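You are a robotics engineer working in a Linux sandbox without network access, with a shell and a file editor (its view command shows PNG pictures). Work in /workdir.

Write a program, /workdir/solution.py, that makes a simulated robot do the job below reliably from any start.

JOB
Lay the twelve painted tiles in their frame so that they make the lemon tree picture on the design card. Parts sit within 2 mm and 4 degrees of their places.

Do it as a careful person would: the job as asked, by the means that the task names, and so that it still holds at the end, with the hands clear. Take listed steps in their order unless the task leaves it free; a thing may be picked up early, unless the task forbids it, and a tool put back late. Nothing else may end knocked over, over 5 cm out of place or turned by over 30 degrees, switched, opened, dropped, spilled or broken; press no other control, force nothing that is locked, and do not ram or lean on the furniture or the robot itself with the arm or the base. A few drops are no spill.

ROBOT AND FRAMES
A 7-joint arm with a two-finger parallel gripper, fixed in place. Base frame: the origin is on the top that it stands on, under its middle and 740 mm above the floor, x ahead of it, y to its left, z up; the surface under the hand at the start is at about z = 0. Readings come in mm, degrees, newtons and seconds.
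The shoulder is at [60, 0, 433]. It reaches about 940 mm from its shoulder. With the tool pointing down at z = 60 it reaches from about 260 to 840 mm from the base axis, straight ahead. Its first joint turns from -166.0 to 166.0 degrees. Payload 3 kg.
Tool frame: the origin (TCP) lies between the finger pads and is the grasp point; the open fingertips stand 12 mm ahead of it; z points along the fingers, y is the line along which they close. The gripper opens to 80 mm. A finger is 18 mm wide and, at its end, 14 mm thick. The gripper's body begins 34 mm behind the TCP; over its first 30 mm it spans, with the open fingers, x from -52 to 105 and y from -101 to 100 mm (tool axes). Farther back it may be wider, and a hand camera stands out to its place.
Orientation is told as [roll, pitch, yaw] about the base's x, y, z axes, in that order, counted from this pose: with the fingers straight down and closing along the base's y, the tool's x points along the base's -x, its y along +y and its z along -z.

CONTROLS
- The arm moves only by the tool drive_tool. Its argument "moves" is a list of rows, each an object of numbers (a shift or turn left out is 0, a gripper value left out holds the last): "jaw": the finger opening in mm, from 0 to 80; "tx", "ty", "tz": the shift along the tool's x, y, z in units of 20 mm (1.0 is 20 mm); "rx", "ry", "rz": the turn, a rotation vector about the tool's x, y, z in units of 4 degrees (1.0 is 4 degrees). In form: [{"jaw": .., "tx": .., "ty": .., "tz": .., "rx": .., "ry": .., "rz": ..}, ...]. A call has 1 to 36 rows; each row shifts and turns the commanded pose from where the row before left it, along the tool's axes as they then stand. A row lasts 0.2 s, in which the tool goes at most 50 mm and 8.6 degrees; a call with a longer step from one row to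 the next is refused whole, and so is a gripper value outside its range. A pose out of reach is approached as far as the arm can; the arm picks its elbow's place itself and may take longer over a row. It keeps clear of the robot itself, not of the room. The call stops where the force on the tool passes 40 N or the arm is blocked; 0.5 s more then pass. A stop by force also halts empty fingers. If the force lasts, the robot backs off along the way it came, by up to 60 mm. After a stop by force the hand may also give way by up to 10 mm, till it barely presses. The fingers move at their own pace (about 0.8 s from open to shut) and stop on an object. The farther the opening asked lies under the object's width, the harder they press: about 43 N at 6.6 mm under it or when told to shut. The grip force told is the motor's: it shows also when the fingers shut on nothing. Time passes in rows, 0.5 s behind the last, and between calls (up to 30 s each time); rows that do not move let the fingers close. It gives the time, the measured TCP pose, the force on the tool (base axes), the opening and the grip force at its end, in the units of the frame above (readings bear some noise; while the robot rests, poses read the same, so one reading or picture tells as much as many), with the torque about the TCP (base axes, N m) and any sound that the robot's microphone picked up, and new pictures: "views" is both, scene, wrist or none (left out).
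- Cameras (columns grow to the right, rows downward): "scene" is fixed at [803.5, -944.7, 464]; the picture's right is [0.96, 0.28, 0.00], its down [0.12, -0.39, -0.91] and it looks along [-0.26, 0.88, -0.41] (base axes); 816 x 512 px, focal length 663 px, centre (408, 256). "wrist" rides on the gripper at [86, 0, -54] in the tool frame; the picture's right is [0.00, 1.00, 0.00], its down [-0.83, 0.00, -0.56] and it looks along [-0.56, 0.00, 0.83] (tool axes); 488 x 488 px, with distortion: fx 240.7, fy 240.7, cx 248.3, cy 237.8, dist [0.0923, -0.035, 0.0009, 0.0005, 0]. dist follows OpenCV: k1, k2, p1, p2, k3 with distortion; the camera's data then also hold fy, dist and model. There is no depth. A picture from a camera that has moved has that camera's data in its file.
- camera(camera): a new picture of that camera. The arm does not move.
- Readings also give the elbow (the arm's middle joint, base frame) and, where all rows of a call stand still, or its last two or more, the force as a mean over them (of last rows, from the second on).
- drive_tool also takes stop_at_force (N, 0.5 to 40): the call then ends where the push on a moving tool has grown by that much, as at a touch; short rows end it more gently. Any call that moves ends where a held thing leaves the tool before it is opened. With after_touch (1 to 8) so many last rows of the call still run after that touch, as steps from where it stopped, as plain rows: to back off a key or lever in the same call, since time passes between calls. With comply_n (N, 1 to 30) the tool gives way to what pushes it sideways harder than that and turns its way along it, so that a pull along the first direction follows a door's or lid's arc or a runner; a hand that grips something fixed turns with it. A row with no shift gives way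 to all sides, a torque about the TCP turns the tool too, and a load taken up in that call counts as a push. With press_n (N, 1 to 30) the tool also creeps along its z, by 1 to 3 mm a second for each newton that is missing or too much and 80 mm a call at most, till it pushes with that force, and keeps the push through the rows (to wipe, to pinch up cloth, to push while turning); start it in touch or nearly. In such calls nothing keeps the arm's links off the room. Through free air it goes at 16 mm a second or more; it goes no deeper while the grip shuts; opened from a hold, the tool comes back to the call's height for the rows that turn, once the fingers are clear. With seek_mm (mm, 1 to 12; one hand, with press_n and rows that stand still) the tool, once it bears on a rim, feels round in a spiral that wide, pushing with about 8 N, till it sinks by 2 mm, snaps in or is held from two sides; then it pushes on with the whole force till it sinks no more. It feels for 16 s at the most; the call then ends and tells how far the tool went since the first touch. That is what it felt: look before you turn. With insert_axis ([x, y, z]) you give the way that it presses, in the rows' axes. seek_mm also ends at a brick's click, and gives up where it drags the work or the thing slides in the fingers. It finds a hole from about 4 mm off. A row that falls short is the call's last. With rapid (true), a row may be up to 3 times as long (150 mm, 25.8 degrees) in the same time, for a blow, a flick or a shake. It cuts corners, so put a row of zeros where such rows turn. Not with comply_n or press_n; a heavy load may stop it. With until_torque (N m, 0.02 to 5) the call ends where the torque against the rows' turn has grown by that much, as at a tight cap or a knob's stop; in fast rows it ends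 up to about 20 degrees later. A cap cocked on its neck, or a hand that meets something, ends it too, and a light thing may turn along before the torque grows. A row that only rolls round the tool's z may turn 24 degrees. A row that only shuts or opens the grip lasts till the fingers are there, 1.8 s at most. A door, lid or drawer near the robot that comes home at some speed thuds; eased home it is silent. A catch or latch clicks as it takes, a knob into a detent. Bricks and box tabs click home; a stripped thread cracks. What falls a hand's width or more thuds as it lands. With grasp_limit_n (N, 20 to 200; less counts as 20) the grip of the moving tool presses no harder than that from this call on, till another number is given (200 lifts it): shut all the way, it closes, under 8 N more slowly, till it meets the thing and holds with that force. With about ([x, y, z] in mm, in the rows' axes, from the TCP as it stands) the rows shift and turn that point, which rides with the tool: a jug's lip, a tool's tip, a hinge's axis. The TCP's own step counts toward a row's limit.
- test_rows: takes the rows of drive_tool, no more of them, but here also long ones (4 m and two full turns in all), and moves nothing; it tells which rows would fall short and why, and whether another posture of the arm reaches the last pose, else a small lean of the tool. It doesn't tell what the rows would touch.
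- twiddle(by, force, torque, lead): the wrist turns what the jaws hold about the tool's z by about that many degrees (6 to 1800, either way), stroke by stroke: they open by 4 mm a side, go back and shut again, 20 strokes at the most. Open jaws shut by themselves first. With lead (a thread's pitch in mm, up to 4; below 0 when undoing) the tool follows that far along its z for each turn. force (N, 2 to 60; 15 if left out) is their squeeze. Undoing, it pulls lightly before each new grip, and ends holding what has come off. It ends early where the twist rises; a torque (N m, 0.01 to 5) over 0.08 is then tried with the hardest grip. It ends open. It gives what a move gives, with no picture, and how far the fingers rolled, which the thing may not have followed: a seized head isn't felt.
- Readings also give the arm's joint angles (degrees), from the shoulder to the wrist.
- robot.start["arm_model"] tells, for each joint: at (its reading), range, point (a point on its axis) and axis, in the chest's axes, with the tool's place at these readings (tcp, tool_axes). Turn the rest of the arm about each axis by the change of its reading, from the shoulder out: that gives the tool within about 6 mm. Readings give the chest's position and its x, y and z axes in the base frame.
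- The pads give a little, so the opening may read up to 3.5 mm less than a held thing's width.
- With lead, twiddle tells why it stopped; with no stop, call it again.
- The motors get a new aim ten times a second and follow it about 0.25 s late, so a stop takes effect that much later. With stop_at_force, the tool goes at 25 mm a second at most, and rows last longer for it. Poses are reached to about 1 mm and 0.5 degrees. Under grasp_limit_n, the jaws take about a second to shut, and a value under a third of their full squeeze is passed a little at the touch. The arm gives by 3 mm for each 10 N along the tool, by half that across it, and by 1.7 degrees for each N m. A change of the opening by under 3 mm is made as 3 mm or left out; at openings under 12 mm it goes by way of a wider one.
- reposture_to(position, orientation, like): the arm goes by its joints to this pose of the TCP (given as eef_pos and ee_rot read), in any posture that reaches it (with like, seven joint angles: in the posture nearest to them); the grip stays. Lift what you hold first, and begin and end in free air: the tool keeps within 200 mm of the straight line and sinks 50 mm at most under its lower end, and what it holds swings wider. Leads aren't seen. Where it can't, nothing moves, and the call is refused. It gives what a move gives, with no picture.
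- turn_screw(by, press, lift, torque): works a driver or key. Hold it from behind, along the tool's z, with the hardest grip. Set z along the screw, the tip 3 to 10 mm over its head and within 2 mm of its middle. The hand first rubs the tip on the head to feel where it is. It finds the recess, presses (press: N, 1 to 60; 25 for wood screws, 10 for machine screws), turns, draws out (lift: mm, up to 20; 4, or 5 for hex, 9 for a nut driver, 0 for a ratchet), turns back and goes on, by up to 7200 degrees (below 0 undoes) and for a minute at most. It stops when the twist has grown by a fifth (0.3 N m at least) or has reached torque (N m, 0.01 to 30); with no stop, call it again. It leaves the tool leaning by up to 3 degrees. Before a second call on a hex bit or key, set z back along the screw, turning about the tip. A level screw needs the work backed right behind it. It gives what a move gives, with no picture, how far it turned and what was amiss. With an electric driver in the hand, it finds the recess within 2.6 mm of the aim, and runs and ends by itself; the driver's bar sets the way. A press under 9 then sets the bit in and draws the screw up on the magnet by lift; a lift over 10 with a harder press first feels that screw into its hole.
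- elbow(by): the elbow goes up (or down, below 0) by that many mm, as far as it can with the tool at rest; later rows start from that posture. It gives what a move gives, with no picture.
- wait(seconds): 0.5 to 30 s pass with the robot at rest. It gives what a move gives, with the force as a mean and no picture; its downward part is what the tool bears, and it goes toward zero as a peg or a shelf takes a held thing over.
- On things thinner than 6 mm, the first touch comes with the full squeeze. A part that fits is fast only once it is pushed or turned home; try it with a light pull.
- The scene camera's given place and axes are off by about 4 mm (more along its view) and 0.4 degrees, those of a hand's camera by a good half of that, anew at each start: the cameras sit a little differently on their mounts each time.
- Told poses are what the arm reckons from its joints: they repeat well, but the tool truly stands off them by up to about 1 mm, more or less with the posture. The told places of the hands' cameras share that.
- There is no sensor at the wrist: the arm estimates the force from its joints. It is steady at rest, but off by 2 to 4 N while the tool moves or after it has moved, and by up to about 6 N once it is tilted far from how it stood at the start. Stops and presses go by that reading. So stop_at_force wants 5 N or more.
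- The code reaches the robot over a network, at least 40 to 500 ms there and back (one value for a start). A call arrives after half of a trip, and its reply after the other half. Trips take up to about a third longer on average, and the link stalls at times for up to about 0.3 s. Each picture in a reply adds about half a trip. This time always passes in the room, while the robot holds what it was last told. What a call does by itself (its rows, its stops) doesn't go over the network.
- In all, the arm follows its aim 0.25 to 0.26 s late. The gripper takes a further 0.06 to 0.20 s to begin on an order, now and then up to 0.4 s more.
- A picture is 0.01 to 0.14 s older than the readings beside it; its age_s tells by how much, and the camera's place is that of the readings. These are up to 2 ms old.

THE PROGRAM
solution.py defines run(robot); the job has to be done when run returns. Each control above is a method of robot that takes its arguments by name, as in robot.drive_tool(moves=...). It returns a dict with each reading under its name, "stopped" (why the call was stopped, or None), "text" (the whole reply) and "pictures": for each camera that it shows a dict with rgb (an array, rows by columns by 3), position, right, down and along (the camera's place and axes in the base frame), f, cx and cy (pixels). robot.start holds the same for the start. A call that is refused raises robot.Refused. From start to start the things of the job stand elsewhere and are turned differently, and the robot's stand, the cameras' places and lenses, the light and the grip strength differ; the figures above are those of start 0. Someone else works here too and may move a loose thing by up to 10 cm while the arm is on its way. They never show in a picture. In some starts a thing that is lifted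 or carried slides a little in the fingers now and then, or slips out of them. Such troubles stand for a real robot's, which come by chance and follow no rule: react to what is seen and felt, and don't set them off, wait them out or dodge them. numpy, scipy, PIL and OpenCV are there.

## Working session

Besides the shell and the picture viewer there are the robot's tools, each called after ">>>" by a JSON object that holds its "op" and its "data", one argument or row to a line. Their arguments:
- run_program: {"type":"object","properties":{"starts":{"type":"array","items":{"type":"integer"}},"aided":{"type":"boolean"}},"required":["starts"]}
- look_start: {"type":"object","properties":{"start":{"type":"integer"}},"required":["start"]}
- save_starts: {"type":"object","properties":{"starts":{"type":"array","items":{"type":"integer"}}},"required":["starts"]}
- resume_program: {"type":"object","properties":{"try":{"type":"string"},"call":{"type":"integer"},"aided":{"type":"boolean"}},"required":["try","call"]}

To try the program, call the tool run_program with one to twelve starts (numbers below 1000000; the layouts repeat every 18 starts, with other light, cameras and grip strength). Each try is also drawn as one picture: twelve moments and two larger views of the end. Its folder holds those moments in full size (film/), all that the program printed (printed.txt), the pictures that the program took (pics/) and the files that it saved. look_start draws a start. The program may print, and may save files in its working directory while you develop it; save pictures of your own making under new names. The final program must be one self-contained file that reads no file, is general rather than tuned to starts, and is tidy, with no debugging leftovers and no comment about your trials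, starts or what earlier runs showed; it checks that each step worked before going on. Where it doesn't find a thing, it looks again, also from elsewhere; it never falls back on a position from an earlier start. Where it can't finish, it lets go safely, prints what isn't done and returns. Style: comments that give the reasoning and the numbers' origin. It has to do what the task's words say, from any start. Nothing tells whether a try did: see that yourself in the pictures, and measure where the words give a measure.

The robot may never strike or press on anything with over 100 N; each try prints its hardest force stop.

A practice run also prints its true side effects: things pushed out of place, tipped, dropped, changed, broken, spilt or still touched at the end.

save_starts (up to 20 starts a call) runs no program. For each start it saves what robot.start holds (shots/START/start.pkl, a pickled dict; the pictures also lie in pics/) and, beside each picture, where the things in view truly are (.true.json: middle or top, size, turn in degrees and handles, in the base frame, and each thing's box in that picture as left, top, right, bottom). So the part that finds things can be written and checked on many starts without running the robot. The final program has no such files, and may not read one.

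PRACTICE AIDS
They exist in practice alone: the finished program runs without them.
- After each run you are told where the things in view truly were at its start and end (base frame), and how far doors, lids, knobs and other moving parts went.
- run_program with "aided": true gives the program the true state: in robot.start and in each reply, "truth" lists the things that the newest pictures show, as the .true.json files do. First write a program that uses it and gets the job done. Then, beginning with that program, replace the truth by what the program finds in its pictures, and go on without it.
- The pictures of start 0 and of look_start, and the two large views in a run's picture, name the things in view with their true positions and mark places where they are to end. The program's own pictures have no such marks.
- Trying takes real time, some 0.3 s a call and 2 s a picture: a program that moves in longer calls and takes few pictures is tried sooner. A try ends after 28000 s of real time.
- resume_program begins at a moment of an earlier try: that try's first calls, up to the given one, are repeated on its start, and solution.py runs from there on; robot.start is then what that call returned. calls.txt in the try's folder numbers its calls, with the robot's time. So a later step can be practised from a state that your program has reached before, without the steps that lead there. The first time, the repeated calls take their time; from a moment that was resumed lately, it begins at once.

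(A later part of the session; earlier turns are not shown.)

>>> {"op": "run_program", "data": {
  "starts": [37,44,50,53]
}}

```text
start 37: the program ran to its end; ended at 953 s after 592 calls; force stops 0; side effects: none; picture: runs/047_start37/film.png
truly, at the start (base frame, mm): tile frame middle [348.0, -305.0, 10.0], turned 4.0 degrees; painted tile middle [546.0, -278.0, 6.0], turned -12.0 degrees; painted tile middle [325.0, -605.0, 6.0], turned -112.0 degrees; painted tile middle [722.0, -369.0, 6.0], turned -177.0 degrees; painted tile middle [6.0, -312.0, 6.0], turned 162.0 degrees; painted tile middle [643.0, -475.0, 6.0], turned -19.0 degrees; painted tile middle [594.0, -159.0, 6.0], turned 99.0 degrees; painted tile middle [375.0, -522.0, 6.0], turned -82.0 degrees; painted tile middle [84.0, -176.0, 6.0], turned 29.0 degrees; painted tile middle [706.0, -144.0, 7.0], turned 48.0 degrees; painted tile middle [141.0, -298.0, 7.0], turned 32.0 degrees; painted tile middle [513.0, -518.0, 7.0], turned -86.0 degrees; painted tile middle [-2.0, -401.0, 7.0], turned -77.0 degrees; design card middle [342.0, -48.0, 133.0], turned 4.0 degrees
truly, at the end (base frame, mm): tile frame middle [348.0, -305.0, 10.0], turned 4.0 degrees; painted tile middle [257.0, -253.0, 18.0], turned 4.0 degrees; painted tile middle [314.0, -249.0, 18.0], turned 4.0 degrees; painted tile middle [373.0, -245.0, 18.0], turned 4.0 degrees; painted tile middle [431.0, -240.0, 18.0], turned 4.0 degrees; painted tile middle [261.0, -312.0, 18.0], turned 4.0 degrees; painted tile middle [319.0, -307.0, 18.0], turned 4.0 degrees; painted tile middle [377.0, -302.0, 18.0], turned 4.0 degrees; painted tile middle [435.0, -298.0, 18.0], turned 5.0 degrees; painted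 tile middle [266.0, -369.0, 19.0], turned 5.0 degrees; painted tile middle [324.0, -365.0, 19.0], turned 4.0 degrees; painted tile middle [381.0, -361.0, 19.0], turned 4.0 degrees; painted tile middle [440.0, -356.0, 19.0], turned 4.0 degrees; design card middle [342.0, -48.0, 133.0], turned 4.0 degrees
Done: all twelve tiles lie in the frame as on the card.

start 44: the program ran to its end; ended at 806 s after 512 calls; force stops 0; side effects: none; picture: runs/047_start44/film.png
truly, at the start (base frame, mm): tile frame middle [360.0, 297.0, 10.0], turned -12.0 degrees; painted tile middle [420.0, 70.0, 6.0], turned -98.0 degrees; painted tile middle [188.0, 106.0, 6.0], turned 87.0 degrees; painted tile middle [561.0, 136.0, 6.0], turned 93.0 degrees; painted tile middle [147.0, 262.0, 6.0], turned -175.0 degrees; painted tile middle [704.0, 393.0, 6.0], turned -134.0 degrees; painted tile middle [682.0, 291.0, 6.0], turned 107.0 degrees; painted tile middle [-28.0, 380.0, 6.0], turned -27.0 degrees; painted tile middle [674.0, 204.0, 7.0], turned -115.0 degrees; painted tile middle [147.0, 377.0, 7.0], turned -68.0 degrees; painted tile middle [586.0, 368.0, 7.0], turned -86.0 degrees; painted tile middle [51.0, 264.0, 7.0], turned 19.0 degrees; design card middle [331.0, 557.0, 133.0], turned 3.0 degrees
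truly, at the end (base frame, mm): tile frame middle [360.0, 297.0, 10.0], turned -12.0 degrees; painted tile middle [287.0, 372.0, 18.0], turned -12.0 degrees; painted tile middle [345.0, 360.0, 18.0], turned -12.0 degrees; painted tile middle [401.0, 347.0, 18.0], turned -12.0 degrees; painted tile middle [458.0, 334.0, 18.0], turned -12.0 degrees; painted tile middle [276.0, 315.0, 18.0], turned -12.0 degrees; painted tile middle [332.0, 303.0, 18.0], turned -12.0 degrees; painted tile middle [389.0, 290.0, 18.0], turned -12.0 degrees; painted tile middle [445.0, 278.0, 18.0], turned -13.0 degrees; painted tile middle [263.0, 259.0, 19.0], turned -12.0 degrees; painted tile middle [319.0, 246.0, 19.0], turned -12.0 degrees; painted tile middle [376.0, 234.0, 19.0], turned -12.0 degrees; painted tile middle [433.0, 221.0, 19.0], turned -12.0 degrees; design card middle [331.0, 557.0, 133.0], turned 3.0 degrees
Done: all twelve tiles lie in the frame as on the card.

start 50: the program ran to its end; ended at 1152 s after 684 calls; force stops 2, the hardest at 40 N; side effects: none; picture: runs/047_start50/film.png
truly, at the start (base frame, mm): tile frame middle [499.0, 347.0, 10.0], turned -5.0 degrees; painted tile middle [178.0, 7.0, 6.0], turned -33.0 degrees; painted tile middle [778.0, -3.0, 6.0], turned -13.0 degrees; painted tile middle [485.0, 49.0, 6.0], turned 172.0 degrees; painted tile middle [401.0, 158.0, 6.0], turned 87.0 degrees; painted tile middle [280.0, 178.0, 6.0], turned -129.0 degrees; painted tile middle [92.0, 296.0, 6.0], turned -153.0 degrees; painted tile middle [523.0, 172.0, 6.0], turned -134.0 degrees; painted tile middle [730.0, 219.0, 6.0], turned 16.0 degrees; painted tile middle [313.0, 51.0, 7.0], turned 170.0 degrees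; painted tile middle [673.0, 100.0, 7.0], turned 72.0 degrees; painted tile middle [272.0, 343.0, 7.0], turned 70.0 degrees; painted tile middle [839.0, 190.0, 7.0], turned -86.0 degrees
truly, at the end (base frame, mm): tile frame middle [500.0, 347.0, 10.0], turned -5.0 degrees; painted tile middle [582.0, 282.0, 18.0], turned 175.0 degrees; painted tile middle [524.0, 286.0, 18.0], turned 175.0 degrees; painted tile middle [466.0, 291.0, 18.0], turned 176.0 degrees; painted tile middle [408.0, 295.0, 18.0], turned 175.0 degrees; painted tile middle [587.0, 340.0, 18.0], turned 175.0 degrees; painted tile middle [529.0, 345.0, 18.0], turned 175.0 degrees; painted tile middle [471.0, 350.0, 18.0], turned 175.0 degrees; painted tile middle [413.0, 353.0, 18.0], turned 175.0 degrees; painted tile middle [591.0, 397.0, 19.0], turned 175.0 degrees; painted tile middle [533.0, 403.0, 19.0], turned 175.0 degrees; painted tile middle [476.0, 407.0, 19.0], turned 175.0 degrees; painted tile middle [417.0, 412.0, 19.0], turned 175.0 degrees
Done: all twelve tiles lie in the frame as on the card.

start 53: the program ran to its end; ended at 820 s after 555 calls; force stops 3, the hardest at 40 N; side effects: none; picture: runs/047_start53/film.png
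truly, at the start (base frame, mm): tile frame middle [452.0, -113.0, 10.0], turned -131.0 degrees; painted tile middle [671.0, -184.0, 6.0], turned -151.0 degrees; painted tile middle [420.0, 96.0, 6.0], turned -144.0 degrees; painted tile middle [547.0, -321.0, 6.0], turned 33.0 degrees; painted tile middle [297.0, 280.0, 6.0], turned 118.0 degrees; painted tile middle [610.0, -259.0, 6.0], turned 172.0 degrees; painted tile middle [725.0, -297.0, 6.0], turned 75.0 degrees; painted tile middle [210.0, -119.0, 6.0], turned -139.0 degrees; painted tile middle [350.0, 177.0, 6.0], turned -49.0 degrees; painted tile middle [456.0, -392.0, 7.0], turned 0.0 degrees; painted tile middle [333.0, 43.0, 7.0], turned -158.0 degrees; painted tile middle [749.0, -102.0, 7.0], turned 175.0 degrees; painted tile middle [256.0, 92.0, 7.0], turned -18.0 degrees; design card middle [649.0, 153.0, 133.0], turned -35.0 degrees
truly, at the end (base frame, mm): tile frame middle [452.0, -113.0, 10.0], turned -131.0 degrees; painted tile middle [351.0, -141.0, 18.0], turned 49.0 degrees; painted tile middle [388.0, -97.0, 18.0], turned 49.0 degrees; painted tile middle [427.0, -53.0, 18.0], turned 49.0 degrees; painted tile middle [464.0, -10.0, 18.0], turned 49.0 degrees; painted tile middle [395.0, -179.0, 18.0], turned 49.0 degrees; painted tile middle [433.0, -135.0, 18.0], turned 49.0 degrees; painted tile middle [470.0, -91.0, 18.0], turned 49.0 degrees; painted tile middle [509.0, -47.0, 18.0], turned 49.0 degrees; painted tile middle [438.0, -217.0, 19.0], turned 49.0 degrees; painted tile middle [477.0, -172.0, 19.0], turned 49.0 degrees; painted tile middle [514.0, -129.0, 19.0], turned 49.0 degrees; painted tile middle [552.0, -85.0, 19.0], turned 49.0 degrees; design card middle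 [649.0, 153.0, 133.0], turned -35.0 degrees
Looking again: the fingers did not come down on tile 12.
Done: all twelve tiles lie in the frame as on the card.
```

```bash
cd /workdir && grep -h TOUCH runs/047_start*/log.txt | wc -l; grep -h TOUCH runs/047_start*/log.txt | grep -c limit; grep -h "'put_in'" runs/047_start*/log.txt | sed 's/array//g' | cut -c1-130; grep -h "SEAT\|ASTRAY" runs/047_start*/log.txt | grep -c ASTRAY; grep -B6 -A8 "did not come down" runs/047_start53/log.txt | cut -c1-200
```

```text
660
5
  [101s] feel [] True ('put_in', 'off', ([-0.1, -0.1,  2.4,  0. , -0.3, -0.1]), 'held', ([  1.7,   0. ,  -6.1,   0. ,   0. , -90.1
  [215s] feel [] True ('put_in', 'off', ([ 0.4,  0.3,  1.1,  0.1, -0.1, -0.1]), 'held', ([  0.9,   0.2,  -5.6,   0. ,   0. , 270.1
  [243s] feel [] False ('put_in', 'off', ([-0.3, -0.2,  0.7, -0.2,  0.1, -0.2]), 'held', ([ -0.4,   0.1,  -5.2,   0. ,   0. , 269.
  [270s] feel [] False ('put_in', 'off', ([-0. , -0.5,  1.2,  0. ,  0. ,  0.3]), 'held', ([  0.7,   0.1,  -5.5,   0. ,   0. , 270.
  [299s] feel [] False ('put_in', 'off', ([-0. ,  0.1,  0.7,  0.2,  0. ,  0. ]), 'held', ([ 0.4,  0.2, -5.3,  0. ,  0. , 90.3]))
  [327s] feel [] True ('put_in', 'off', ([ 0.9, -0.4,  3.3, -0.1,  0.1, -0.1]), 'held', ([ -0.2,   0.2,  -8.5,   0. ,   0. , 360.5
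  [442s] feel [] False ('put_in', 'off', ([ 0.2, -0.2,  0.6,  0. ,  0.3,  0.1]), 'held', ([ -0.7,   0. ,  -5.4,   0. ,   0. , 360.
  [470s] feel [] True ('put_in', 'off', ([ 0.7, -0.3,  2.8,  0.1,  0. , -0.1]), 'held', ([ 0.1,  0.2, -8.5,  0. ,  0. ,  0.4]))
  [582s] feel [] False ('put_in', 'off', ([ 0.3, -0.9,  0.4, -0.2,  0. ,  0. ]), 'held', ([ -0.6,   0.2,  -4.7,   0. ,   0. , 360.
  [611s] feel [] True ('put_in', 'off', ([ 0.2, -0.8,  2.4,  0. ,  0. , -0.2]), 'held', ([ 1.2,  0.1, -7.5,  0. ,  0. , -0.5]))
  [725s] feel [] True ('put_in', 'off', ([ 0.2, -0.5,  2.4,  0.1,  0. ,  0. ]), 'held', ([ 0.7,  0.2, -8.8,  0. ,  0. , 90.4]))
  [859s] feel [] True ('put_in', 'off', ([ 0.3,  0.1,  2.9, -0.3,  0. , -0.1]), 'held', ([-0.1,  0.1, -7.9,  0. ,  0. ,  0.1]))
  [95s] feel [] False ('put_in', 'off', ([0. , 0.4, 0.4, 0. , 0.1, 0.4]), 'held', ([  0.7,   0.1,  -5.7,   0. ,   0. , 270.3]))
  [126s] feel [] False ('put_in', 'off', ([-0.2, -0.2,  0.5,  0.3,  0.1,  0. ]), 'held', ([  0.3,  -0. ,  -5.9,   0. ,   0. , 179.
  [152s] feel [] False ('put_in', 'off', ([ 0.6, -0.3,  0.2,  0.1, -0.1, -0. ]), 'held', ([ 0.6,  0. , -6.3,  0. ,  0. , -0.2]))
  [176s] feel [] False ('put_in', 'off', ([-0.7,  0.1,  0.7,  0. , -0.1,  0.2]), 'held', ([  0.7,   0. ,  -5.8,   0. ,   0. , 270.
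  [201s] feel [] False ('put_in', 'off', ([0.3, 0.5, 0.2, 0.1, 0. , 0. ]), 'held', ([  0.7,   0.1,  -5.5,   0. ,   0. , 269.8]))
  [227s] feel [] False ('put_in', 'off', ([-0.1,  0.4,  0.5,  0.1,  0.1,  0.1]), 'held', ([ -0.1,   0. ,  -5.3,   0. ,   0. , 179.
  [253s] feel [] True ('put_in', 'off', ([ 0.3,  0.2,  3.6,  0.2, -0.2, -0.1]), 'held', ([ 0.4,  0.1, -7.5,  0. ,  0. ,  0. ]))
  [356s] feel [] True ('put_in', 'off', ([ 0.2, -0.3,  3.2,  0.1,  0. ,  0.2]), 'held', ([  1.6,  -0. ,  -8.4,   0. ,   0. , 270. 
  [480s] feel [] False ('put_in', 'off', ([-0.3,  0.1,  0.5,  0.2,  0. ,  0.1]), 'held', ([ 0.4,  0.1, -5.4,  0. ,  0. , -0. ]))
  [526s] feel [] True ('put_in', 'off', ([ 0.5,  0.4,  2.9, -0.3, -0.2, -0.2]), 'held', ([ 0.7, -0.1, -7.8,  0. ,  0. ,  0.6]))
  [651s] feel [] True ('put_in', 'off', ([ 0.2,  0.4,  0.7,  0.2, -0.4,  0.2]), 'held', ([   0.8,    0.2,   -5.6,    0. ,    0. , 
  [708s] feel [] True ('put_in', 'off', ([ 0.4,  0.3,  3.7, -0.2, -0.1, -0.3]), 'held', ([   0.3,   -0.1,   -8.6,    0. ,    0. , 
  [124s] feel [] False ('put_in', 'off', ([ 0.1,  0.5,  0.2, -0.1,  0.3, -0.1]), 'held', ([ 0.8, -0.1, -5.4,  0. ,  0. , 89.6]))
  [152s] feel [] False ('put_in', 'off', ([0.3, 0.1, 1.7, 0.1, 0.1, 0.2]), 'held', ([-0.3, -0.2, -6.8,  0. ,  0. , -0.1]))
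  [180s] feel [] False ('put_in', 'off', ([ 0.1,  0.6,  0.6,  0.1,  0. , -0.1]), 'held', ([ 0.9, -0. , -5.4,  0. ,  0. ,  0.1]))
  [216s] feel [] False ('put_in', 'off', ([ 0.3,  0.4,  0.6,  0. , -0.2,  0.2]), 'held', ([ 0.4, -0.2, -5.4,  0. ,  0. , 89.6]))
  [244s] feel [] True ('put_in', 'off', ([-0.1,  0.1,  3.5,  0.1,  0. ,  0.3]), 'held', ([ 0.5, -0.2, -8.4,  0. ,  0. , -0.1]))
  [361s] feel [] True ('put_in', 'off', ([-0.1,  0.7,  3.1,  0. ,  0. , -0.1]), 'held', ([ 0.4, -0.1, -7.6,  0. ,  0. , -0.5]))
  [480s] feel [] False ('put_in', 'off', ([ 0.3, -0.1,  0.3,  0. ,  0. , -0.3]), 'held', ([  0.6,  -0.2,  -5.5,   0. ,   0. , 180.
  [511s] feel [] True ('put_in', 'off', ([-0.1,  0.2,  2.5,  0.2,  0.1,  0.1]), 'held', ([ 0. , -0.2, -7.8,  0. ,  0. , -0.3]))
  [646s] feel [] True ('put_in', 'off', ([ 1.1,  0.2,  2.8, -0.1,  0. , -0.3]), 'held', ([  0.4,  -0.3,  -7.7,   0. ,   0. , 180.2
  [780s] feel [] True ('put_in', 'off', ([ 0.1,  0.4,  3.2,  0. , -0.1, -0.1]), 'held', ([  0.2,  -0.2,  -8.4,   0. ,   0. , 179.8
  [918s] feel [] True ('put_in', 'off', ([-0. ,  0.5,  3.3, -0.2,  0.1, -0. ]), 'held', ([ 0.3, -0.1, -8.5,  0. ,  0. , -0. ]))
  [1054s] feel [] True ('put_in', 'off', ([ 0.4, -0.5,  3. , -0.1,  0.2,  0. ]), 'held', ([  0.2,  -0.1,  -8. ,   0. ,   0. , 179.
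  [76s] feel [] False ('put_in', 'off', ([ 0.2, -0.5, -0.4,  0.1, -0.1, -0. ]), 'held', ([-0.2,  0.4, -5.3,  0. ,  0. , 90. ]))
  [99s] feel [] False ('put_in', 'off', ([ 0.1, -0.6,  0.7,  0.2,  0.1, -0. ]), 'held', ([ 0.5,  0.4, -6. ,  0. ,  0. , 90.3]))
  [124s] feel [] False ('put_in', 'off', ([ 0.8,  0.2,  0.4,  0. ,  0. , -0. ]), 'held', ([  0.5,   0.3,  -5.5,   0. ,   0. , 360.
  [149s] feel [] False ('put_in', 'off', ([ 0.3,  0.2,  0.6,  0. , -0.1,  0.1]), 'held', ([-0.3,  0.3, -5.4,  0. ,  0. , 90.3]))
  [175s] feel [] False ('put_in', 'off', ([-0.1, -0. ,  0.7, -0.3,  0. , -0.1]), 'held', ([ 0.7,  0.4, -5.4,  0. ,  0. , -0.5]))
  [202s] feel [] False ('put_in', 'off', ([ 0.4,  0.2, -0.4, -0.1,  0.2, -0.4]), 'held', ([ 0.4,  0.4, -5.1,  0. ,  0. , 89.8]))
  [228s] feel [] False ('put_in', 'off', ([-0.3, -0.1,  0.3, -0.2,  0.1,  0. ]), 'held', ([  0. ,   0.4,  -5.5,   0. ,   0. , 270.
  [255s] feel [] False ('put_in', 'off', ([ 0.2,  0.2,  2.9,  0.2, -0.1,  0.1]), 'held', ([ 0.5,  0.2, -8.1,  0. ,  0. ,  0.3]))
  [356s] feel [] True ('put_in', 'off', ([ 0.4,  0.3,  3.2,  0. ,  0. , -0.2]), 'held', ([ 0.3,  0.3, -9. ,  0. ,  0. ,  0.1]))
  [473s] feel [] True ('put_in', 'off', ([ 0.6, -0. ,  2.8,  0.1,  0. , -0.1]), 'held', ([ -0.2,   0.4,  -7.8,   0. ,   0. , 270. 
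  [597s] feel [] True ('put_in', 'off', ([-0.1,  0.2,  3.1, -0.1,  0. , -0.1]), 'held', ([  0.4,   0.4,  -7.8,   0. ,   0. , 269.7
  [713s] feel [] True ('put_in', 'off', ([ 0.6,  1.2,  3.6, -0.2,  0. , -0. ]), 'held', ([  0.4,   0.3,  -8.4,   0. ,   0. , 270. 
2
   TOUCH 1.5 37.6 37.2 [0.6, -0.1, -0.5] stopped in row 7: the force on the tool changed by as much as was asked; the com
   TOUCH 1.5 37.6 37.9 [0.1, -1.9, 0.2] stopped in row 7: the force on the tool changed by as much as was asked; the com
   TOUCH 1.5 37.6 37.6 [-0.3, -0.2, 0.9] stopped in row 7: the force on the tool changed by as much as was asked; the com
    [794s] look 43 at [553.3 -84.5  82.4  -0.1  -0.1 139.2] q [ -37   38   21  130  -44   19 -118]
  [794s] locate [11] [555.5 -85.9  30.5  -2.8  -0.2  49.3] ASTRAY
  [805s] feel [] False ('slide', 'off', array([-0.5, -0. ,  1.7,  0.1,  0.1,  0.1]), 'held', None)
Looking again: the fingers did not come down on tile 12.
    [810s] look 44 at [488.9 -66.7 298.7  -0.2  -0.1 -15. ] q [ -3  -7  -6 149  -2  38   7]
  [810s] find_frame [] True [ 451.8 -113.7   18.    -0.    -0.    49.2]
  [810s] search_tiles [] None []
    [814s] look 45 at [570.1 -89.3 147.4   0.2  -0.1 -15. ] q [ -5  26  -4 132   6  22   1]
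  [814s] locate [11] [553.1 -84.6  24.7   0.    0.   49.4] ('SEAT', array([ 1.2,  0.2, -0. ,  0. ,  0. ,  0.2]))
    [816s] look 46 at [553.  -84.6  79.3   0.1   0.  -40.5] q [ -2  36  -6 132  15  13  20]
  [816s] find_frame [] True [ 452.  -113.7   18.    -0.    -0.    49.3]
  [816s] locate [11] [553.1 -84.7  25.4  -0.5  -0.1  49.5] ('SEAT', array([ 1. ,  0.2,  0.7, -0.5, -0.1,  0.2]))
```

```bash
cd /workdir && grep -B3 -A6 ASTRAY runs/047_start*/log.txt | grep -v TOUCH | sed 's/array//g' | cut -c1-210; echo; grep -c ASTRAY runs/043*/log.txt runs/034*/log.txt runs/045*/log.txt runs/046*/log.txt; grep -h SEAT runs/047*/log.txt | sed 's/.*SEAT//' | head -50 | tr '\n' ' ' | sed 's/array//g' | cut -c1-2500
```

```text
runs/047_start44/log.txt-  [793s] find_frame [] True [359.9 296.7  18.   -0.   -0.  -12.4]
runs/047_start44/log.txt-  [793s] search_tiles [] None []
runs/047_start44/log.txt-    [797s] look 48 at [330.  364.2 146.4   0.1   0.1 164.7] q [ 38  20  12 144 -16  16 -99]
runs/047_start44/log.txt:  [797s] locate [1] [346.3 359.6  26.    0.7   4.6 347.6] ASTRAY
runs/047_start44/log.txt-    [803s] look 49 at [346.6 358.9  79.6   0.2   0.1 167.3] q [ 41  33   6 139 -22   9 -99]
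runs/047_start44/log.txt-  [803s] find_frame [] True [360.  295.8  18.   -0.   -0.  -12.7]
runs/047_start44/log.txt-  [803s] locate [1] [343.2 359.5  22.7   0.9   1.1 347.8] ('SEAT', ([-1.4,  0.4, -2. ,  0.9,  1.1,  0.5]))
runs/047_start44/log.txt-  [803s] inspect [1] None (12, {})
runs/047_start44/log.txt-Done: all twelve tiles lie in the frame as on the card.
--
runs/047_start53/log.txt-    [794s] look 43 at [553.3 -84.5  82.4  -0.1  -0.1 139.2] q [ -37   38   21  130  -44   19 -118]
runs/047_start53/log.txt:  [794s] locate [11] [555.5 -85.9  30.5  -2.8  -0.2  49.3] ASTRAY
runs/047_start53/log.txt-  [805s] feel [] False ('slide', 'off', ([-0.5, -0. ,  1.7,  0.1,  0.1,  0.1]), 'held', None)
runs/047_start53/log.txt-Looking again: the fingers did not come down on tile 12.
runs/047_start53/log.txt-    [810s] look 44 at [488.9 -66.7 298.7  -0.2  -0.1 -15. ] q [ -3  -7  -6 149  -2  38   7]
runs/047_start53/log.txt-  [810s] find_frame [] True [ 451.8 -113.7   18.    -0.    -0.    49.2]
runs/047_start53/log.txt-  [810s] search_tiles [] None []
runs/047_start53/log.txt-    [814s] look 45 at [570.1 -89.3 147.4   0.2  -0.1 -15. ] q [ -5  26  -4 132   6  22   1]

runs/043_start37/log.txt:0
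runs/043_start41/log.txt:0
runs/043_start44/log.txt:0
runs/043_start46/log.txt:4
runs/034_start41/log.txt:12
runs/034_start42/log.txt:13
runs/034_start43/log.txt:13
runs/034_start44/log.txt:10
runs/034_start45/log.txt:11
runs/034_start46/log.txt:8
runs/034_start47/log.txt:30
runs/034_start48/log.txt:8
runs/034_start49/log.txt:9
runs/045_start37/log.txt:0
runs/045_start44/log.txt:1
runs/046_start37/log.txt:0
runs/046_start44/log.txt:0
runs/046_start50/log.txt:0
runs/046_start53/log.txt:0
', ([ 0.2,  0.3,  0.1, -0.2,  0.6, -0.2])) ', ([ 0.8,  0.9, -0.3, -0.6,  0.3,  0. ])) ', ([ 0.4,  1.1, -0.3, -0.2,  0.3, -0.5])) ', ([ 0.3,  0.1, -0.1, -0.3,  0.1, -0.1])) ', ([-0.4, -0.4, -0.1,  0.8, -0. , -0.4])) ', ([ 0.3, -0.4,  1.1, -0.5,  0.9, -0.5])) ', ([-0.1, -0.1, -0.3, -0.1,  0.9, -0.2])) ', ([ 0.5, -0.6,  0.6,  0.1,  0.4, -0.2])) ', ([ 0.6,  0.6,  1.3, -1.3,  0.1,  0.1])) ', ([ 0.7, -0.1,  0.9,  0.3,  1.3,  0.2])) ', ([ 0.3, -1.4, -0.2,  0.8,  0.6,  0.3])) ', ([ 0.1, -0.5,  0.9,  0.4, -0. ,  0. ])) ', ([-0.3,  0.1,  0.4,  0.3,  0.2, -0.2])) ', ([-0.5, -0.3,  0.7,  0.3, -0.2, -0.1])) ', ([ 0.5,  0.3, -1.3,  0. , -0.4, -0.2])) ', ([-0.8,  0. , -0.5, -0.3, -0.6, -0.3])) ', ([ 0.3,  0.2,  0.1, -0.3,  0.7, -0.1])) ', ([-0. ,  0.3,  0.1, -0.3, -0.5,  0.4])) ', ([ 0.4,  0.5,  0.8, -0.1,  0.2,  0.2])) ', ([ 0.3,  0.1,  0.1, -0.2, -0.2,  0.1])) ', ([ 0.4, -0.3,  0.4,  0.8, -0.2,  0.6])) ', ([ 0.7, -0.2,  0.1,  0.3,  0.2,  0.9])) ', ([-0. , -0. ,  0.8, -0.1,  0.1,  0.1])) ', ([-0.2,  0.1,  1.1,  0.9,  0.4, -0.7])) ', ([-1.4,  0.4, -2. ,  0.9,  1.1,  0.5])) ', ([ 0.1, -1.4, -1.3, -1. ,  0.6, -0.4])) ', ([ 0.5, -0.3,  0.1,  0.7,  0.5,  0.4])) ', ([ 0.6,  0.3, -0.1, -0.6,  1. ,  0. ])) ', ([-0.3, -0.4, -0.4, -0.1, -0.9,  0.2])) ', ([-0.2,  0.1,  0.6, -0.3,  0.4, -0.4])) ', ([ 0.7, -0.1,  0.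 ,  0. ,  0.5,  0.6])) ', ([-0.9,  0.5, -0.5, -0.1, -0.1,  0.1])) ', ([ 0.2, -0.1,  0.3, -0.3,  0.1, -0.6])) ', ([-0. ,  0.8,  0.5, -0.6, -0. ,  0.1])) ', ([-0.2,  0.4,  1.1, -0.7, -0.2, -0.6])) ', ([-0.1, -0.3,  0.7,  0.5,  0.5, -0.3])) ', ([-0.4, -0.2,  0.1, -0.4, -0.6,  0.2])) ', ([-0.2,  0.1,  0.6, -0.3,  0.8, -0.1])) ', ([-0.1, -0.7, -0.6,  0.5, -0.2,  0.2])) ', ([ 0.4, -0.4, -0.1,  0.1,  0.8,  0.2])) ', ([ 0.2, -0.1,  0.1,  0.6,  0.1, -0.3])) ', ([ 0.7,  0.4, -0.3, -0.8,  0.5, -0.1])) ', ([ 0.4,  0.2,  0.6,  0.3,  0.2, -0.3])) ', ([ 0. ,  0.7, -0.5, -0.5, -0. , -0.8])) ', ([ 1. ,  0.2,  0.7,  0.7,  0.5, -0.1])) ', ([ 0.4, -0.4, -0.1, -0.2,  0.1, -0.5])) ', ([-0.4,  0.1,  0.1, -0.9,  1.3, -0.2])) ', ([-0.1,  1.1,  0.4, -0.6,  0. ,  0.1])) ', ([ 1.2,  0.2, -0. ,  0. ,  0. ,  0.2])) ', ([ 1. ,  0.2,  0.7, -0.5, -0.1,  0.2])) 
```

```bash
cd /workdir && cat src/b_vision.py
```

```text
# ---------------------------------------------------------------------------------------------
# Pictures
# ---------------------------------------------------------------------------------------------

FAR_OFF = 3000.0    # a pixel position that stands for anything far outside the picture


def finger_hulls(hand, jaw):
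    """Pad and stem of both fingers, each as the corners of a convex piece."""
    half = jaw / 2
    pad = corners((-10, half - 1, -TIP), (10, half + 15, 12))
    stem = np.r_[corners((-10, half + 5, 8), (10, half + 16, 12)),
                 corners((-12, half, 26), (12, half + 28, 40))]
    return [to_base(hand, piece * [1, side, 1]) for piece in (pad, stem) for side in (1, -1)]


def told_place(picture):
    """The camera's pose as the picture tells it, with x to the right, y down and z ahead."""
    return pose_of(picture["position"], np.stack([picture["right"], picture["down"], picture["along"]], 1))


class View:
    """A picture with its camera. The hand's camera is placed by the hand's pose and its mount."""

    def __init__(self, picture, hand=None, mount=None, jaw=None):
        self.rgb = picture["rgb"].astype(np.float32)
        self.lens = picture
        self.hand, self.jaw = hand, jaw
        self.open = np.ones(self.rgb.shape[:2], np.uint8)
        self.place(told_place(picture) if hand is None else compose(hand, mount))
        if hand is not None:    # the hand's body fills the picture's lower edge
            body = self.project(to_base(hand, (-22.0, 0.0, 34.0)))
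            self.open[int(body[1]) - 8:] = 0

    def place(self, camera):
        self.origin, self.axes = camera[:3], axes(camera)

    def project(self, points):
        """Pixels of base points; far outside the picture for points that the lens cannot see."""
        local = (np.asarray(points, float) - self.origin) @ self.axes
        depth = np.maximum(local[..., 2], 1.0)
        x, y = local[..., 0] / depth, local[..., 1] / depth
        r2 = x * x + y * y
        if "dist" in self.lens:
            k1, k2, p1, p2, k3 = self.lens["dist"]
            r2 = np.minimum(r2, 2.2)    # the polynomial folds back beyond the picture's corners
            gain = 1 + r2 * (k1 + r2 * (k2 + r2 * k3))
            x, y = (x * gain + 2 * p1 * x * y + p2 * (r2 + 2 * x * x),
                    y * gain + 2 * p2 * x * y + p1 * (r2 + 2 * y * y))
        pixels = np.stack([self.lens["cx"] + self.lens["f"] * x,
                           self.lens["cy"] + self.lens.get("fy", self.lens["f"]) * y], -1)
        return np.where(local[..., 2:] > 1.0, np.clip(pixels, -FAR_OFF, FAR_OFF), FAR_OFF)

    def ray(self, pixel):
        """Direction through a pixel, without the distortion: good enough for a first guess."""
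        x, y = (np.asarray(pixel) - (self.lens["cx"], self.lens["cy"])) / self.lens["f"]
        return self.axes @ (x, y, 1.0)

    def middle_on_table(self):
        """A point of the table round which a picture from above shows the most."""
        ray = self.ray((self.lens["cx"], self.lens["cy"] - 60.0))
        return self.origin - ray * self.origin[2] / min(ray[2], -0.5)

    def without(self, hulls):
        """A copy of this view that leaves out what convex things hide, and some pixels round them."""
        view = copy.copy(self)
        view.open = self.open.copy()
        for hull in hulls:
            # Corners may lie behind the camera, so take what is in front of it of all lines between them.
            pixels = self.project(np.linspace(hull[:, None], hull[None], 25)).reshape(-1, 2)
            pixels = pixels[np.abs(pixels).max(1) < FAR_OFF]
            if len(pixels):
                border = cv2.convexHull(np.round(pixels).astype(np.int32))
                cv2.fillConvexPoly(view.open, border, 0)
                cv2.polylines(view.open, [border], True, 0, 4)
        return view

    def coarseness(self, point):
        """The width of a pixel at a point, in mm."""
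        return float(np.linalg.norm(point[:3] - self.origin) / self.lens["f"])

    def sample(self, points, image=None):
        """Values of the picture (or an image made of it) at a 2-D array of base points,
        and which of the points are in sight."""
        pixels = self.project(points).astype(np.float32)
        values = cv2.remap(self.rgb if image is None else image, pixels, None, cv2.INTER_LINEAR,
                           borderMode=cv2.BORDER_REPLICATE)
        return values, cv2.remap(self.open, pixels, None, cv2.INTER_NEAREST) > 0


def blur(image, sigma):
    return cv2.GaussianBlur(image, (0, 0), sigma, borderType=cv2.BORDER_REFLECT)


class Edges:
    """Where a picture shows the edges of a flat model.

    Each model point has a normal in the model's xy plane along which a grey image gets brighter,
    or a colour image changes in any way. The steepest rise within reach of the point is taken,
    if it is at least least per mm.
    """

    def __init__(self, view, image, pose, points, normals, reach, least):
        self.view = view
        self.model_normals = normals
        along = np.cross(UP, normals)
        offsets = np.linspace(-reach, reach, 25)
        across = points[:, None] + offsets[:, None] * normals[:, None]
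        strips = [view.sample(to_base(pose, across + t * along[:, None]), image)
                  for t in (-3.0, -1.5, 0.0, 1.5, 3.0)]
        rise = np.gradient(np.mean([values for values, _ in strips], 0), offsets, axis=1)
        rise = cv2.blur(rise, (5, 1), borderType=cv2.BORDER_REPLICATE)
        if rise.ndim == 3:
            rise = np.linalg.norm(rise, axis=2)
        top = np.clip(rise.argmax(1), 1, len(offsets) - 2)
        before, peak, after = (rise[np.arange(len(top)), top + i] for i in (-1, 0, 1))
        self.in_sight = np.all([seen for _, seen in strips], (0, 2))
        self.found = self.in_sight & (peak > least) & (peak >= before) & (peak >= after)
        between = 0.5 * (before - after) / np.minimum(before - 2 * peak + after, -1e-6)
        spot = points + (offsets[top] + between * (offsets[1] - offsets[0]))[:, None] * normals
        self.points = points[self.found]
        self.pixels = view.project(to_base(pose, spot[self.found]))
        tangent = view.project(to_base(pose, (spot + along)[self.found])) - self.pixels
        self.normals = tangent[:, ::-1] * (1, -1) / np.linalg.norm(tangent, axis=1)[:, None]

    def misses(self, pose):
        """How many pixels each found edge lies off the model at this pose."""
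        return ((self.view.project(to_base(pose, self.points)) - self.pixels) * self.normals).sum(1)


def outline(width, height, spacing, short=6.0):
    """Points along the sides of a centred rectangle, short of its corners, and outward normals."""
    points, normals = [], []
    for normal, depth, length in (((1, 0, 0), width, height), ((-1, 0, 0), width, height),
                                  ((0, 1, 0), height, width), ((0, -1, 0), height, width)):
        for t in np.linspace(short - length / 2, length / 2 - short, round(length / spacing)):
            points.append(np.multiply(normal, depth / 2) + t * np.cross(UP, normal))
            normals.append(normal)
    return np.array(points), np.array(normals, float)


# ---------------------------------------------------------------------------------------------
# The card
# ---------------------------------------------------------------------------------------------

def card_pose(x, y, yaw):
    return np.array([x, y, CARD_MIDDLE_Z, CARD_LEAN, 0.0, yaw])


def card_hull(card):
    """The corners of the card and of its prop's foot."""
    front, run = -card[2] / np.tan(np.radians(CARD_LEAN)), CARD_HEIGHT / np.tan(np.radians(CARD_LEAN))
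    return to_base(level(*card[:2], 0.0, card[5]),
                   [(side * CARD_WIDTH / 2, front + y, z) for side in (-1, 1)
                    for y, z in ((0.0, 0.0), (run, CARD_HEIGHT), (run, 0.0))])


def fit_card(view, pose, spread):
    """Fit the edges of the blue border. Gives the pose and the share of the border that fits."""
    width, height = COLUMNS * CARD_CELL, ROWS * CARD_CELL
    outer, outward = outline(width, height, 10.0, 16.0)
    points = np.r_[outer + 0.3 * outward, outer - CARD_BORDER * outward]    # 0.3: a printed hairline
    normals = np.r_[outward, -outward]
    red = np.ascontiguousarray(view.rgb[..., 0])    # dark in the border, bright on both sides
    expected = pose
    for reach in (9.0, 5.0, 3.0):
        edges = Edges(view, red, pose, points, normals, reach, 3.0)
        if edges.found.sum() < 20:
            return pose, 0.0
        pose = fit(lambda p: edges.misses(p) / (reach / 10), pose, spread, expected)
    return pose, np.sum(np.abs(edges.misses(pose)) < 1.5) / len(points)


def find_card(view):
    """The card's pose from its blue border, or None."""
    red, green, blue = np.moveaxis(blur(view.rgb, 0.7), -1, 0)
    mask = ((blue > 1.5 * red + 10) & (blue > 1.15 * green) & (view.open > 0)).astype(np.uint8)
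    distance = cv2.distanceTransform(1 - mask, cv2.DIST_L2, 5)
    ring, _ = outline(COLUMNS * CARD_CELL - CARD_BORDER, ROWS * CARD_CELL - CARD_BORDER, 20.0)

    def off_blue(pose):
        pixels, seen = view.sample(to_base(pose, ring)[None], distance)
        return np.where(seen, pixels * view.coarseness(pose), 15.0)[0]

    # Try the card at all distances and turns behind each of the largest blue patches.
    boxes = cv2.connectedComponentsWithStats(cv2.dilate(mask, np.ones((5, 5), np.uint8)))[2][1:]
    guesses = []
    for left, top, width, height, _ in sorted(boxes, key=lambda box: -box[2] * box[3])[:3]:
        ray = view.ray((left + width / 2, top + height / 2))
        facing = np.degrees(np.arctan2(ray[1], ray[0])) - 90
        for far, turn in itertools.product(np.geomspace(200, 2500, 48), range(-70, 71, 14)):
            guesses.append(card_pose(*(view.origin + far * ray)[:2], facing + turn))
    guesses.sort(key=lambda pose: np.minimum(off_blue(pose), 30.0).mean())
    best, best_share = None, 0.3    # the arm or the picture's edge may hide half of the border
    for guess in guesses[:6]:
        rough = fit(lambda p: off_blue(p) / 4.0, guess, (60, 60, 8, 0, 0, 20), rounds=25, step=0.5)
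        pose, share = fit_card(view, rough, (30, 30, 8, 1, 0.5, 10))
        if share > best_share and abs(pose[2] - CARD_MIDDLE_Z) < 30:
            best, best_share = pose, share
    return best


# ---------------------------------------------------------------------------------------------
# The tiles
# ---------------------------------------------------------------------------------------------

FACE_STEP = 0.75            # mm between the samples of a tile's face
FACE_SIZE = TILE - 4.0      # without the rounded edge and what blurs in over it
FACE = grid(FACE_SIZE, FACE_SIZE, FACE_STEP)
# A tile correlates with its own cell by over 0.8, or 0.6 under a lamp's glare, and with others by
# under 0.6. So finding a tile takes a better match than seeing it again where it is expected.
FOUND, STILL_THERE = 0.8, 0.6
# Brightness, red against green, and yellow against blue. Glare is white, so brightness counts half.
CHANNELS = np.array([[0.29, 0.29, 0.29], [0.71, -0.71, 0.0], [0.41, 0.41, -0.82]], np.float32)

# How far a pose may be off a guess: flat on a level surface, or lying anyhow.
FLAT = (10.0, 10.0, 0.0, 0.0, 0.0, 15.0)
ANYHOW = (10.0, 10.0, 12.0, 15.0, 15.0, 15.0)


def read_design(view, card):
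    """The twelve faces as the card shows them. A tile lacks the part of its cell in the joint."""
    faces = [view.sample(to_base(card, FACE * CARD_CELL / PITCH + cell_middle(cell, CARD_CELL)))
             for cell in CELLS]
    return [face for face, _ in faces], min(seen.mean() for _, seen in faces)


def pattern(face, seen, grain):
    """A face's detail at the scale of grain (mm), freed of its lighting and scaled to unit size."""
    weight = seen.astype(np.float32)

    def smooth(image, sigma):
        total = blur(image * weight[..., None], sigma / FACE_STEP).reshape(image.shape)
        return total / (blur(weight, sigma / FACE_STEP)[..., None] + 1e-4)

    colour = face @ CHANNELS.T
    detail = smooth(colour, grain) - smooth(colour, 4 * grain)
    # Shadow and glare weaken parts of a face, so the contrast is evened out.
    power = smooth(np.mean(detail ** 2, -1, keepdims=True), 5.0)
    detail = (detail / np.sqrt(power + 0.3 * power[seen].mean() + 1e-6))[::2, ::2][seen[::2, ::2]]
    return detail.ravel() / (np.sqrt(np.mean(detail ** 2)) + 1e-6)


def tile_hull(tile, depth=TILE_THICK):
    return to_base(tile, corners((-TILE / 2, -TILE / 2, -depth), (TILE / 2, TILE / 2, 0.0)))


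def in_sight(view, tile):
    return view.sample(to_base(tile, FACE[::4, ::4]))[1].mean() > 0.7


def fit_face(view, face, pose, spread):
    """Move a tile's pose until its face fits the picture. Gives the pose and the correlation."""
    def look(p):
        return view.sample(to_base(p, FACE))

    expected, match = pose, 0.0
    for grain in (2.5, np.clip(0.8 * view.coarseness(pose), 1.0, 2.0)):
        seen = look(pose)[1]
        if seen.mean() < 0.5:
            return pose, 0.0
        wanted = pattern(face, seen, grain)
        # Neighbouring samples are not independent, hence the weight well under 1 / noise.
        pose = fit(lambda p: (pattern(look(p)[0], seen, grain) - wanted) / (0.8 * grain),
                   pose, spread, expected, rounds=10, step=0.25)
        match = float(np.mean(pattern(look(pose)[0], seen, grain) * wanted))
        if match < 0.45:
            break
    return pose, match


def fit_outline(view, pose, spread):
    """Refine a tile's pose by its outline, which is truer than the painting (good to 1 mm).

    Also gives the number of outline points that fit.
    """
    points, outward = outline(TILE, TILE, 3.5, 5.0)
    # A side that shows as a thin strip has two edges that cannot be told apart, so it is left out.
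    # The paint runs 0.7 mm down a side that shows; elsewhere the rounded edge makes the outline.
    to_camera = to_local(pose, view.origin) - points
    strip = (SEATED_Z - RIB_Z) * (to_camera * outward).sum(1) / to_camera[:, 2]
    clear = (strip < 0.0) | (strip > 2.0)
    points, outward = (points - np.outer(np.where(strip > 0.0, 0.7, 0.3), UP))[clear], outward[clear]
    expected = pose
    for reach in (1.8, 1.4, 1.2):   # well short of a neighbour's edge, 4 mm away
        edges = Edges(view, view.rgb, pose, points, outward, reach, 8.0)
        if edges.found.sum() < 20:
            return pose, 0
        pose = fit(lambda p: edges.misses(p) / (0.25 * reach), pose, spread, expected, step=0.05)
    return pose, np.sum(np.abs(edges.misses(pose)) < 0.5)


def measure_tile(view, face, guesses, spread, least=STILL_THERE):
    """The pose of the tile with this face if it lies near one of the guesses, else None."""
    poses, best = [], least
    for guess in guesses:
        # The painting alone may put the height 5 mm wrong, so the guess's own height is tried too.
        fits = [fit_face(view, face, guess, freedom) for freedom in sorted({FLAT, spread})]
        match = max(match for _, match in fits)
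        if match > best:
            poses, best = [pose for pose, other in fits if other > match - 0.06], match
        if best > 0.93:     # the sun still matches by up to 0.9 when it is a quarter turn off
            break
    if not poses:
        return None
    if view.coarseness(poses[0]) > 1.0:
        return poses[0]
    return max((fit_outline(view, pose, spread) for pose in poses), key=lambda found: found[1])[0]


def top_view(view, plane, size, step):
    """A square of the xy plane of a pose as seen from straight above it, and where it is in sight."""
    points = to_base(plane, grid(size, size, step / 2))
    image, seen = view.sample(points)
    shape = (len(points) // 2,) * 2
    return (cv2.resize(image, shape, interpolation=cv2.INTER_AREA),
            cv2.resize(seen.astype(np.float32), shape, interpolation=cv2.INTER_AREA) > 0.9)


def turned(image, yaw):
    """A top view with the direction yaw made its right, by a turn about its middle."""
    middle = (len(image) - 1) / 2
    matrix = cv2.getRotationMatrix2D((middle, middle), -float(yaw), 1.0)
    return cv2.warpAffine(image, matrix, image.shape[1::-1], borderMode=cv2.BORDER_REPLICATE)


def window_pose(plane, yaw, step, image, window, row, column):
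    """The pose of a window whose top left corner is at (row, column) of a turned top view."""
    x = (column + window[1] / 2 - image.shape[1] / 2) * step
    y = (image.shape[0] / 2 - row - window[0] / 2) * step
    return compose(plane, level(*(x * heading(yaw) + y * heading(yaw + 90.0)), yaw))


def unit_rows(patches):
    patches = patches - patches.mean((1, 2), keepdims=True)
    rows = patches.reshape(len(patches), -1)
    return rows / (np.linalg.norm(rows, axis=1, keepdims=True) + 1e-6)


def best_windows(view, plane, size, wanted):
    """For each turn of a plane and each of the small faces wanted: its index, best score and pose."""
    count = wanted.shape[1]
    step = FACE_SIZE / count
    image, seen = top_view(view, plane, size, step)
    image = blur(image, 0.6)
    # Bare wood is of one hue, and every tile has several: only such places are worth trying.
    hue = np.log((image[..., 2] + 20) / (image[..., 0] + 20))
    box = (count - 2, count - 2)
    varied = cv2.blur(hue ** 2, box) - cv2.blur(hue, box) ** 2 > 0.07 ** 2
    worth = (varied & (cv2.blur(seen.astype(np.float32), box) > 0.8)).astype(np.float32)
    wanted = unit_rows(wanted)
    for yaw in np.arange(0.0, 90.0, 10.0):
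        windows = np.lib.stride_tricks.sliding_window_view(turned(image, yaw), (count, count, 3))
        inside = turned(worth, yaw)[count // 2:, count // 2:][:len(windows), :len(windows)]
        rows, columns = np.nonzero(inside > 0.5)
        if not len(rows):
            continue
        scores = np.concatenate([unit_rows(windows[rows[i:i + 4000], columns[i:i + 4000], 0]) @ wanted.T
                                 for i in range(0, len(rows), 4000)])
        for index, best in enumerate(scores.argmax(0)):
            pose = window_pose(plane, yaw, step, image, (count, count), rows[best], columns[best])
            yield index, scores[best, index], pose


def spot_tiles(view, faces, cells, planes, size):
    """For each of the cells, the few rough poses in these planes that look most like its tile."""
    small = [blur(cv2.resize(faces[cell], (12, 12), interpolation=cv2.INTER_AREA), 0.6) for cell in cells]
    wanted = np.array([np.rot90(face, k) for face in small for k in range(4)])
    hits = [hit for plane in planes if cells for hit in best_windows(view, plane, size, wanted)]
    spots = {cell: [] for cell in cells}
    for index, score, window in sorted(hits, key=lambda hit: -hit[1]):
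        pose, others = compose(window, level(0.0, 0.0, 0.0, 90.0 * (index % 4))), spots[cells[index // 4]]
        if score > 0.6 and len(others) < 4 \
                and not any(apart(pose, other) < 15 and abs(wrap(pose[5] - other[5])) < 45 for other in others):
            others.append(pose)
    return spots


def spot_leaning(view, faces, cell, spots):
    """Rough poses round level spots at which a tile would lean by 30 degrees, as it does on the rim."""
    places = [spot for i, spot in enumerate(spots) if all(apart(spot, other) > 20.0 for other in spots[:i])]
    planes = [leaning(np.r_[place[:2], SEATED_Z], 30.0 * heading(angle), 0.0)
              for place in places for angle in range(0, 360, 45)]
    return spot_tiles(view, faces, [cell], planes, 100.0)[cell]


def colour_kinds(image):
    """How much each pixel looks like the frame's brown rim, its grey lattice and the table."""
    # Log ratios to green hardly change with the light. Measured (red, blue): rim (0.3, -0.35),
    # table (0.2, -0.6), lattice (0, 0), each within about 0.08 in red and 0.2 in blue.
    red, blue = (np.log((image[..., i] + 8) / (image[..., 1] + 8)) for i in (0, 2))
    brown = np.clip((red + 0.3 * blue - 0.07) / 0.08, 0, 1) * (blue < -0.1)
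    grey = np.clip((0.3 - np.abs(red) - np.abs(blue)) / 0.15, 0, 1)
    wood = (1 - brown) * (blue < -0.3) * (red > 0.03)
    return np.dstack([brown, grey, wood]).astype(np.float32)


def fit_back(view, pose):
    """Fit a tile's outline to a patch of one colour. Gives a score of up to 1, and the pose."""
    size = TILE - 0.6 * view.coarseness(pose)   # the blurred edge is not of the patch's colour
    points, outward = outline(size, size, 3.5, 5.0)
    view, smooth, expected = copy.copy(view), blur(view.rgb, 0.6), pose
    view.open = np.ones_like(view.open)     # the tile may lie right against something that is left out
    for reach in (9.0, 5.0, 3.0, 3.0):
        # A tile's sides and the rim differ from its back only in brightness, but so does a shadow
        # on the back. So each pixel is compared with that part of the back's middle which is nearest.
        middle, sigma = np.zeros(view.open.shape, np.float32), 5.0 / view.coarseness(pose)
        inner = (TILE / 2 - reach - 2.0) * np.array([(1, 1, 0), (1, -1, 0), (-1, -1, 0), (-1, 1, 0)])
        cv2.fillConvexPoly(middle, np.int32(view.project(to_base(pose, inner))), 1.0)
        clay = blur(smooth * middle[..., None], sigma) / (blur(middle, sigma)[..., None] + 1e-9)
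        alike = np.exp(-np.sum((smooth / (clay + 1.0) - 1.0) ** 2, -1) / 0.3 ** 2)
        edges = Edges(view, alike, pose, points, -outward, reach, 0.08)
        if edges.found.sum() < 20:
            return 0.0, pose
        pose = fit(lambda p: edges.misses(p) / (0.1 * reach), pose, ANYHOW, expected)
    # An outline that takes in one of the tile's dark sides fits too, but is less even inside.
    unevenness = np.log(view.sample(to_base(pose, FACE))[0][..., 0] + 8).std()
    return np.sum(np.abs(edges.misses(pose)) < 1.0) / len(points) - unevenness, pose


def find_back(view, near, size):
    """The pose of a tile that lies on its face, within a square of this size round near, or None.

    Its back is bare clay. That has the hue of the frame's rim, but is over twice as wide.
    """
    step, plane = 3.0, level_at(near, SEATED_Z)
    brown = colour_kinds(blur(view.rgb, 0.6))[..., 0]
    image, seen = top_view(view, plane, size, step)
    depth = step * cv2.distanceTransform(np.uint8(seen & (colour_kinds(image)[..., 0] > 0.9)), cv2.DIST_L2, 3)
    count, patches = cv2.connectedComponents(np.uint8(depth > TILE / 3))
    for patch in range(1, count):
        row, column = np.unravel_index((depth * (patches == patch)).argmax(), depth.shape)
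        middle = window_pose(plane, 0.0, step, image, (1, 1), row, column)
        # Next to the rim, the patch's middle is up to 20 mm off the tile's.
        guesses = [compose(level(*middle[:3], near[5] + turn), level(*aside, 0.0, 0.0))
                   for turn in range(-36, 37, 18) for aside in ((0, 0), (14, 0), (-14, 0), (0, 14), (0, -14))]
        score, pose = max((fit_back(view, guess) for guess in guesses), key=lambda found: found[0])
        # From further off, a tile cannot be told from other things of clay.
        if score > 0.6 and view.coarseness(pose) < 2.2 and 0.0 < pose[2] < 2 * SEATED_Z \
                and view.sample(to_base(pose, FACE), brown)[0].mean() > 0.9:
            return pose
    return None


# ---------------------------------------------------------------------------------------------
# The frame
# ---------------------------------------------------------------------------------------------

def spot_frame(view, middle, size, filled=()):
    """The rough pose, up to half a turn, at which a picture looks most like the frame.

    Also gives a score, which is 1 for a whole frame in plain sight and near 0 for no frame.
    """
    step, plane = 4.0, level_at(middle, RIB_Z)
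    image, seen = top_view(view, plane, size, step)
    kinds = colour_kinds(image) * seen[..., None]

    def within(points, extent):
        return np.all(np.abs(points[..., :2]) < np.divide(extent, 2), -1)

    points = grid(FRAME[0] + 38, FRAME[1] + 40, 1.0)
    whole, lining = within(points, FRAME), within(points, LINING)
    votes = np.zeros(points.shape, np.float32)
    votes[lining] = np.array([-1.0, 1.0, -1.0]) * 0.35 / lining.sum()
    for cell in filled:     # a tile may show any colour but the table's
        votes[within(points - cell_middle(cell), (PITCH, PITCH))] *= (0, 0, 1)
    votes[whole & ~lining] = np.array([1.0, -1.0, -1.0]) * 0.45 / (whole & ~lining).sum()
    votes[~whole] = np.array([0.0, -1.0, 1.0]) * 0.2 / (~whole).sum()
    votes = cv2.resize(votes, None, fx=1 / step, fy=1 / step, interpolation=cv2.INTER_AREA) * step ** 2

    def attempt(yaw):
        scores = cv2.matchTemplate(turned(kinds, yaw), votes, cv2.TM_CCORR)
        row, column = np.unravel_index(scores.argmax(), scores.shape)
        return window_pose(plane, yaw, step, kinds, votes.shape, row, column), float(scores[row, column])

    rough = max(map(attempt, np.arange(0, 360 if filled else 180, 6)), key=lambda hit: hit[1])[0]
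    return max(map(attempt, rough[5] + np.arange(-4, 5)), key=lambda hit: hit[1])


def lattice_edges(view, pose, empty, reach):
    """The rims of the empty pockets: the ribs' tops are brighter than the walls and the floor."""
    points, outward = outline(POCKET, POCKET, 9.0, 8.0)
    return Edges(view, view.rgb.mean(-1), pose,
                 np.concatenate([points + cell_middle(cell) for cell in empty]),
                 np.tile(outward, (len(empty), 1)), reach, 6.0)


def seat_pose(frame, cell):
    return compose(frame, level(*cell_middle(cell)[:2], SEATED_Z - RIB_Z, 0.0))


def measure_frame(view, guess, laid):
    """The frame's pose if it lies within some 6 mm of the guess, else None.

    laid holds the faces of the tiles in it, by cell. Those tiles give its pose to within their
    play, and the rims of the empty pockets then give it to about 0.1 mm.
    """
    guess, spread = level(*guess[:2], RIB_Z, guess[5]), (10.0, 10.0, 0.5, 0.2, 0.2, 3.0)
    shown = [cell for cell in laid if in_sight(view, seat_pose(guess, cell))]
    tiles = {cell: measure_tile(view, laid[cell], [seat_pose(guess, cell)], FLAT) for cell in shown}
    tiles = {cell: tile for cell, tile in tiles.items() if tile is not None}
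    if 2 * len(tiles) < len(shown):
        return None

    def tile_misses(pose):
        return np.ravel([tile_hull(seat_pose(pose, cell))[1::2, :2] - tile_hull(tile)[1::2, :2]
                         for cell, tile in tiles.items()])

    pose = fit(tile_misses, guess, spread) if tiles else guess
    empty, count = [cell for cell in CELLS if cell not in laid], 0
    for reach in ((3.5, 2.0, 1.2) if tiles else (7.0, 4.0, 2.0, 1.2)) if empty else ():
        # Next to a tile so little of a rib shows that only the shortest reach finds its edge.
        bare = view.without(tile_hull(seat_pose(pose, cell), SEATED_Z - RIB_Z) for cell in laid)
        edges = lattice_edges(bare, pose, empty, reach)
        count = edges.found.sum()
        if count >= 6:
            pose = fit(lambda p: np.r_[edges.misses(p) / (0.25 * reach), tile_misses(p)],
                       pose, spread, guess, step=0.05)
    if len(tiles) > 1 or tiles and count >= 6:
        return pose
    if count < 20:
        return None
    # Edges of every direction have to fit. They would do so one pocket further on too,
    # but there the rim would not be brown.
    fitting = np.zeros(len(edges.found), bool)
    fitting[edges.found] = np.abs(edges.misses(pose)) < 1.0
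    sides = [edges.in_sight & (edges.model_normals @ heading(yaw) > 0.5) for yaw in (0, 90, 180, 270)]
    rim, seen = view.sample(to_base(pose, outline(*np.add(FRAME, LINING) / 2, 6.0)[0] + (RIM_Z - RIB_Z) * UP)[None])
    if all(fitting[side].sum() >= 0.4 * side.sum() for side in sides) and fitting.sum() >= 20 \
            and colour_kinds(rim)[seen, 0].sum() > 0.7 * seen.sum():
        return pose
    return None
```

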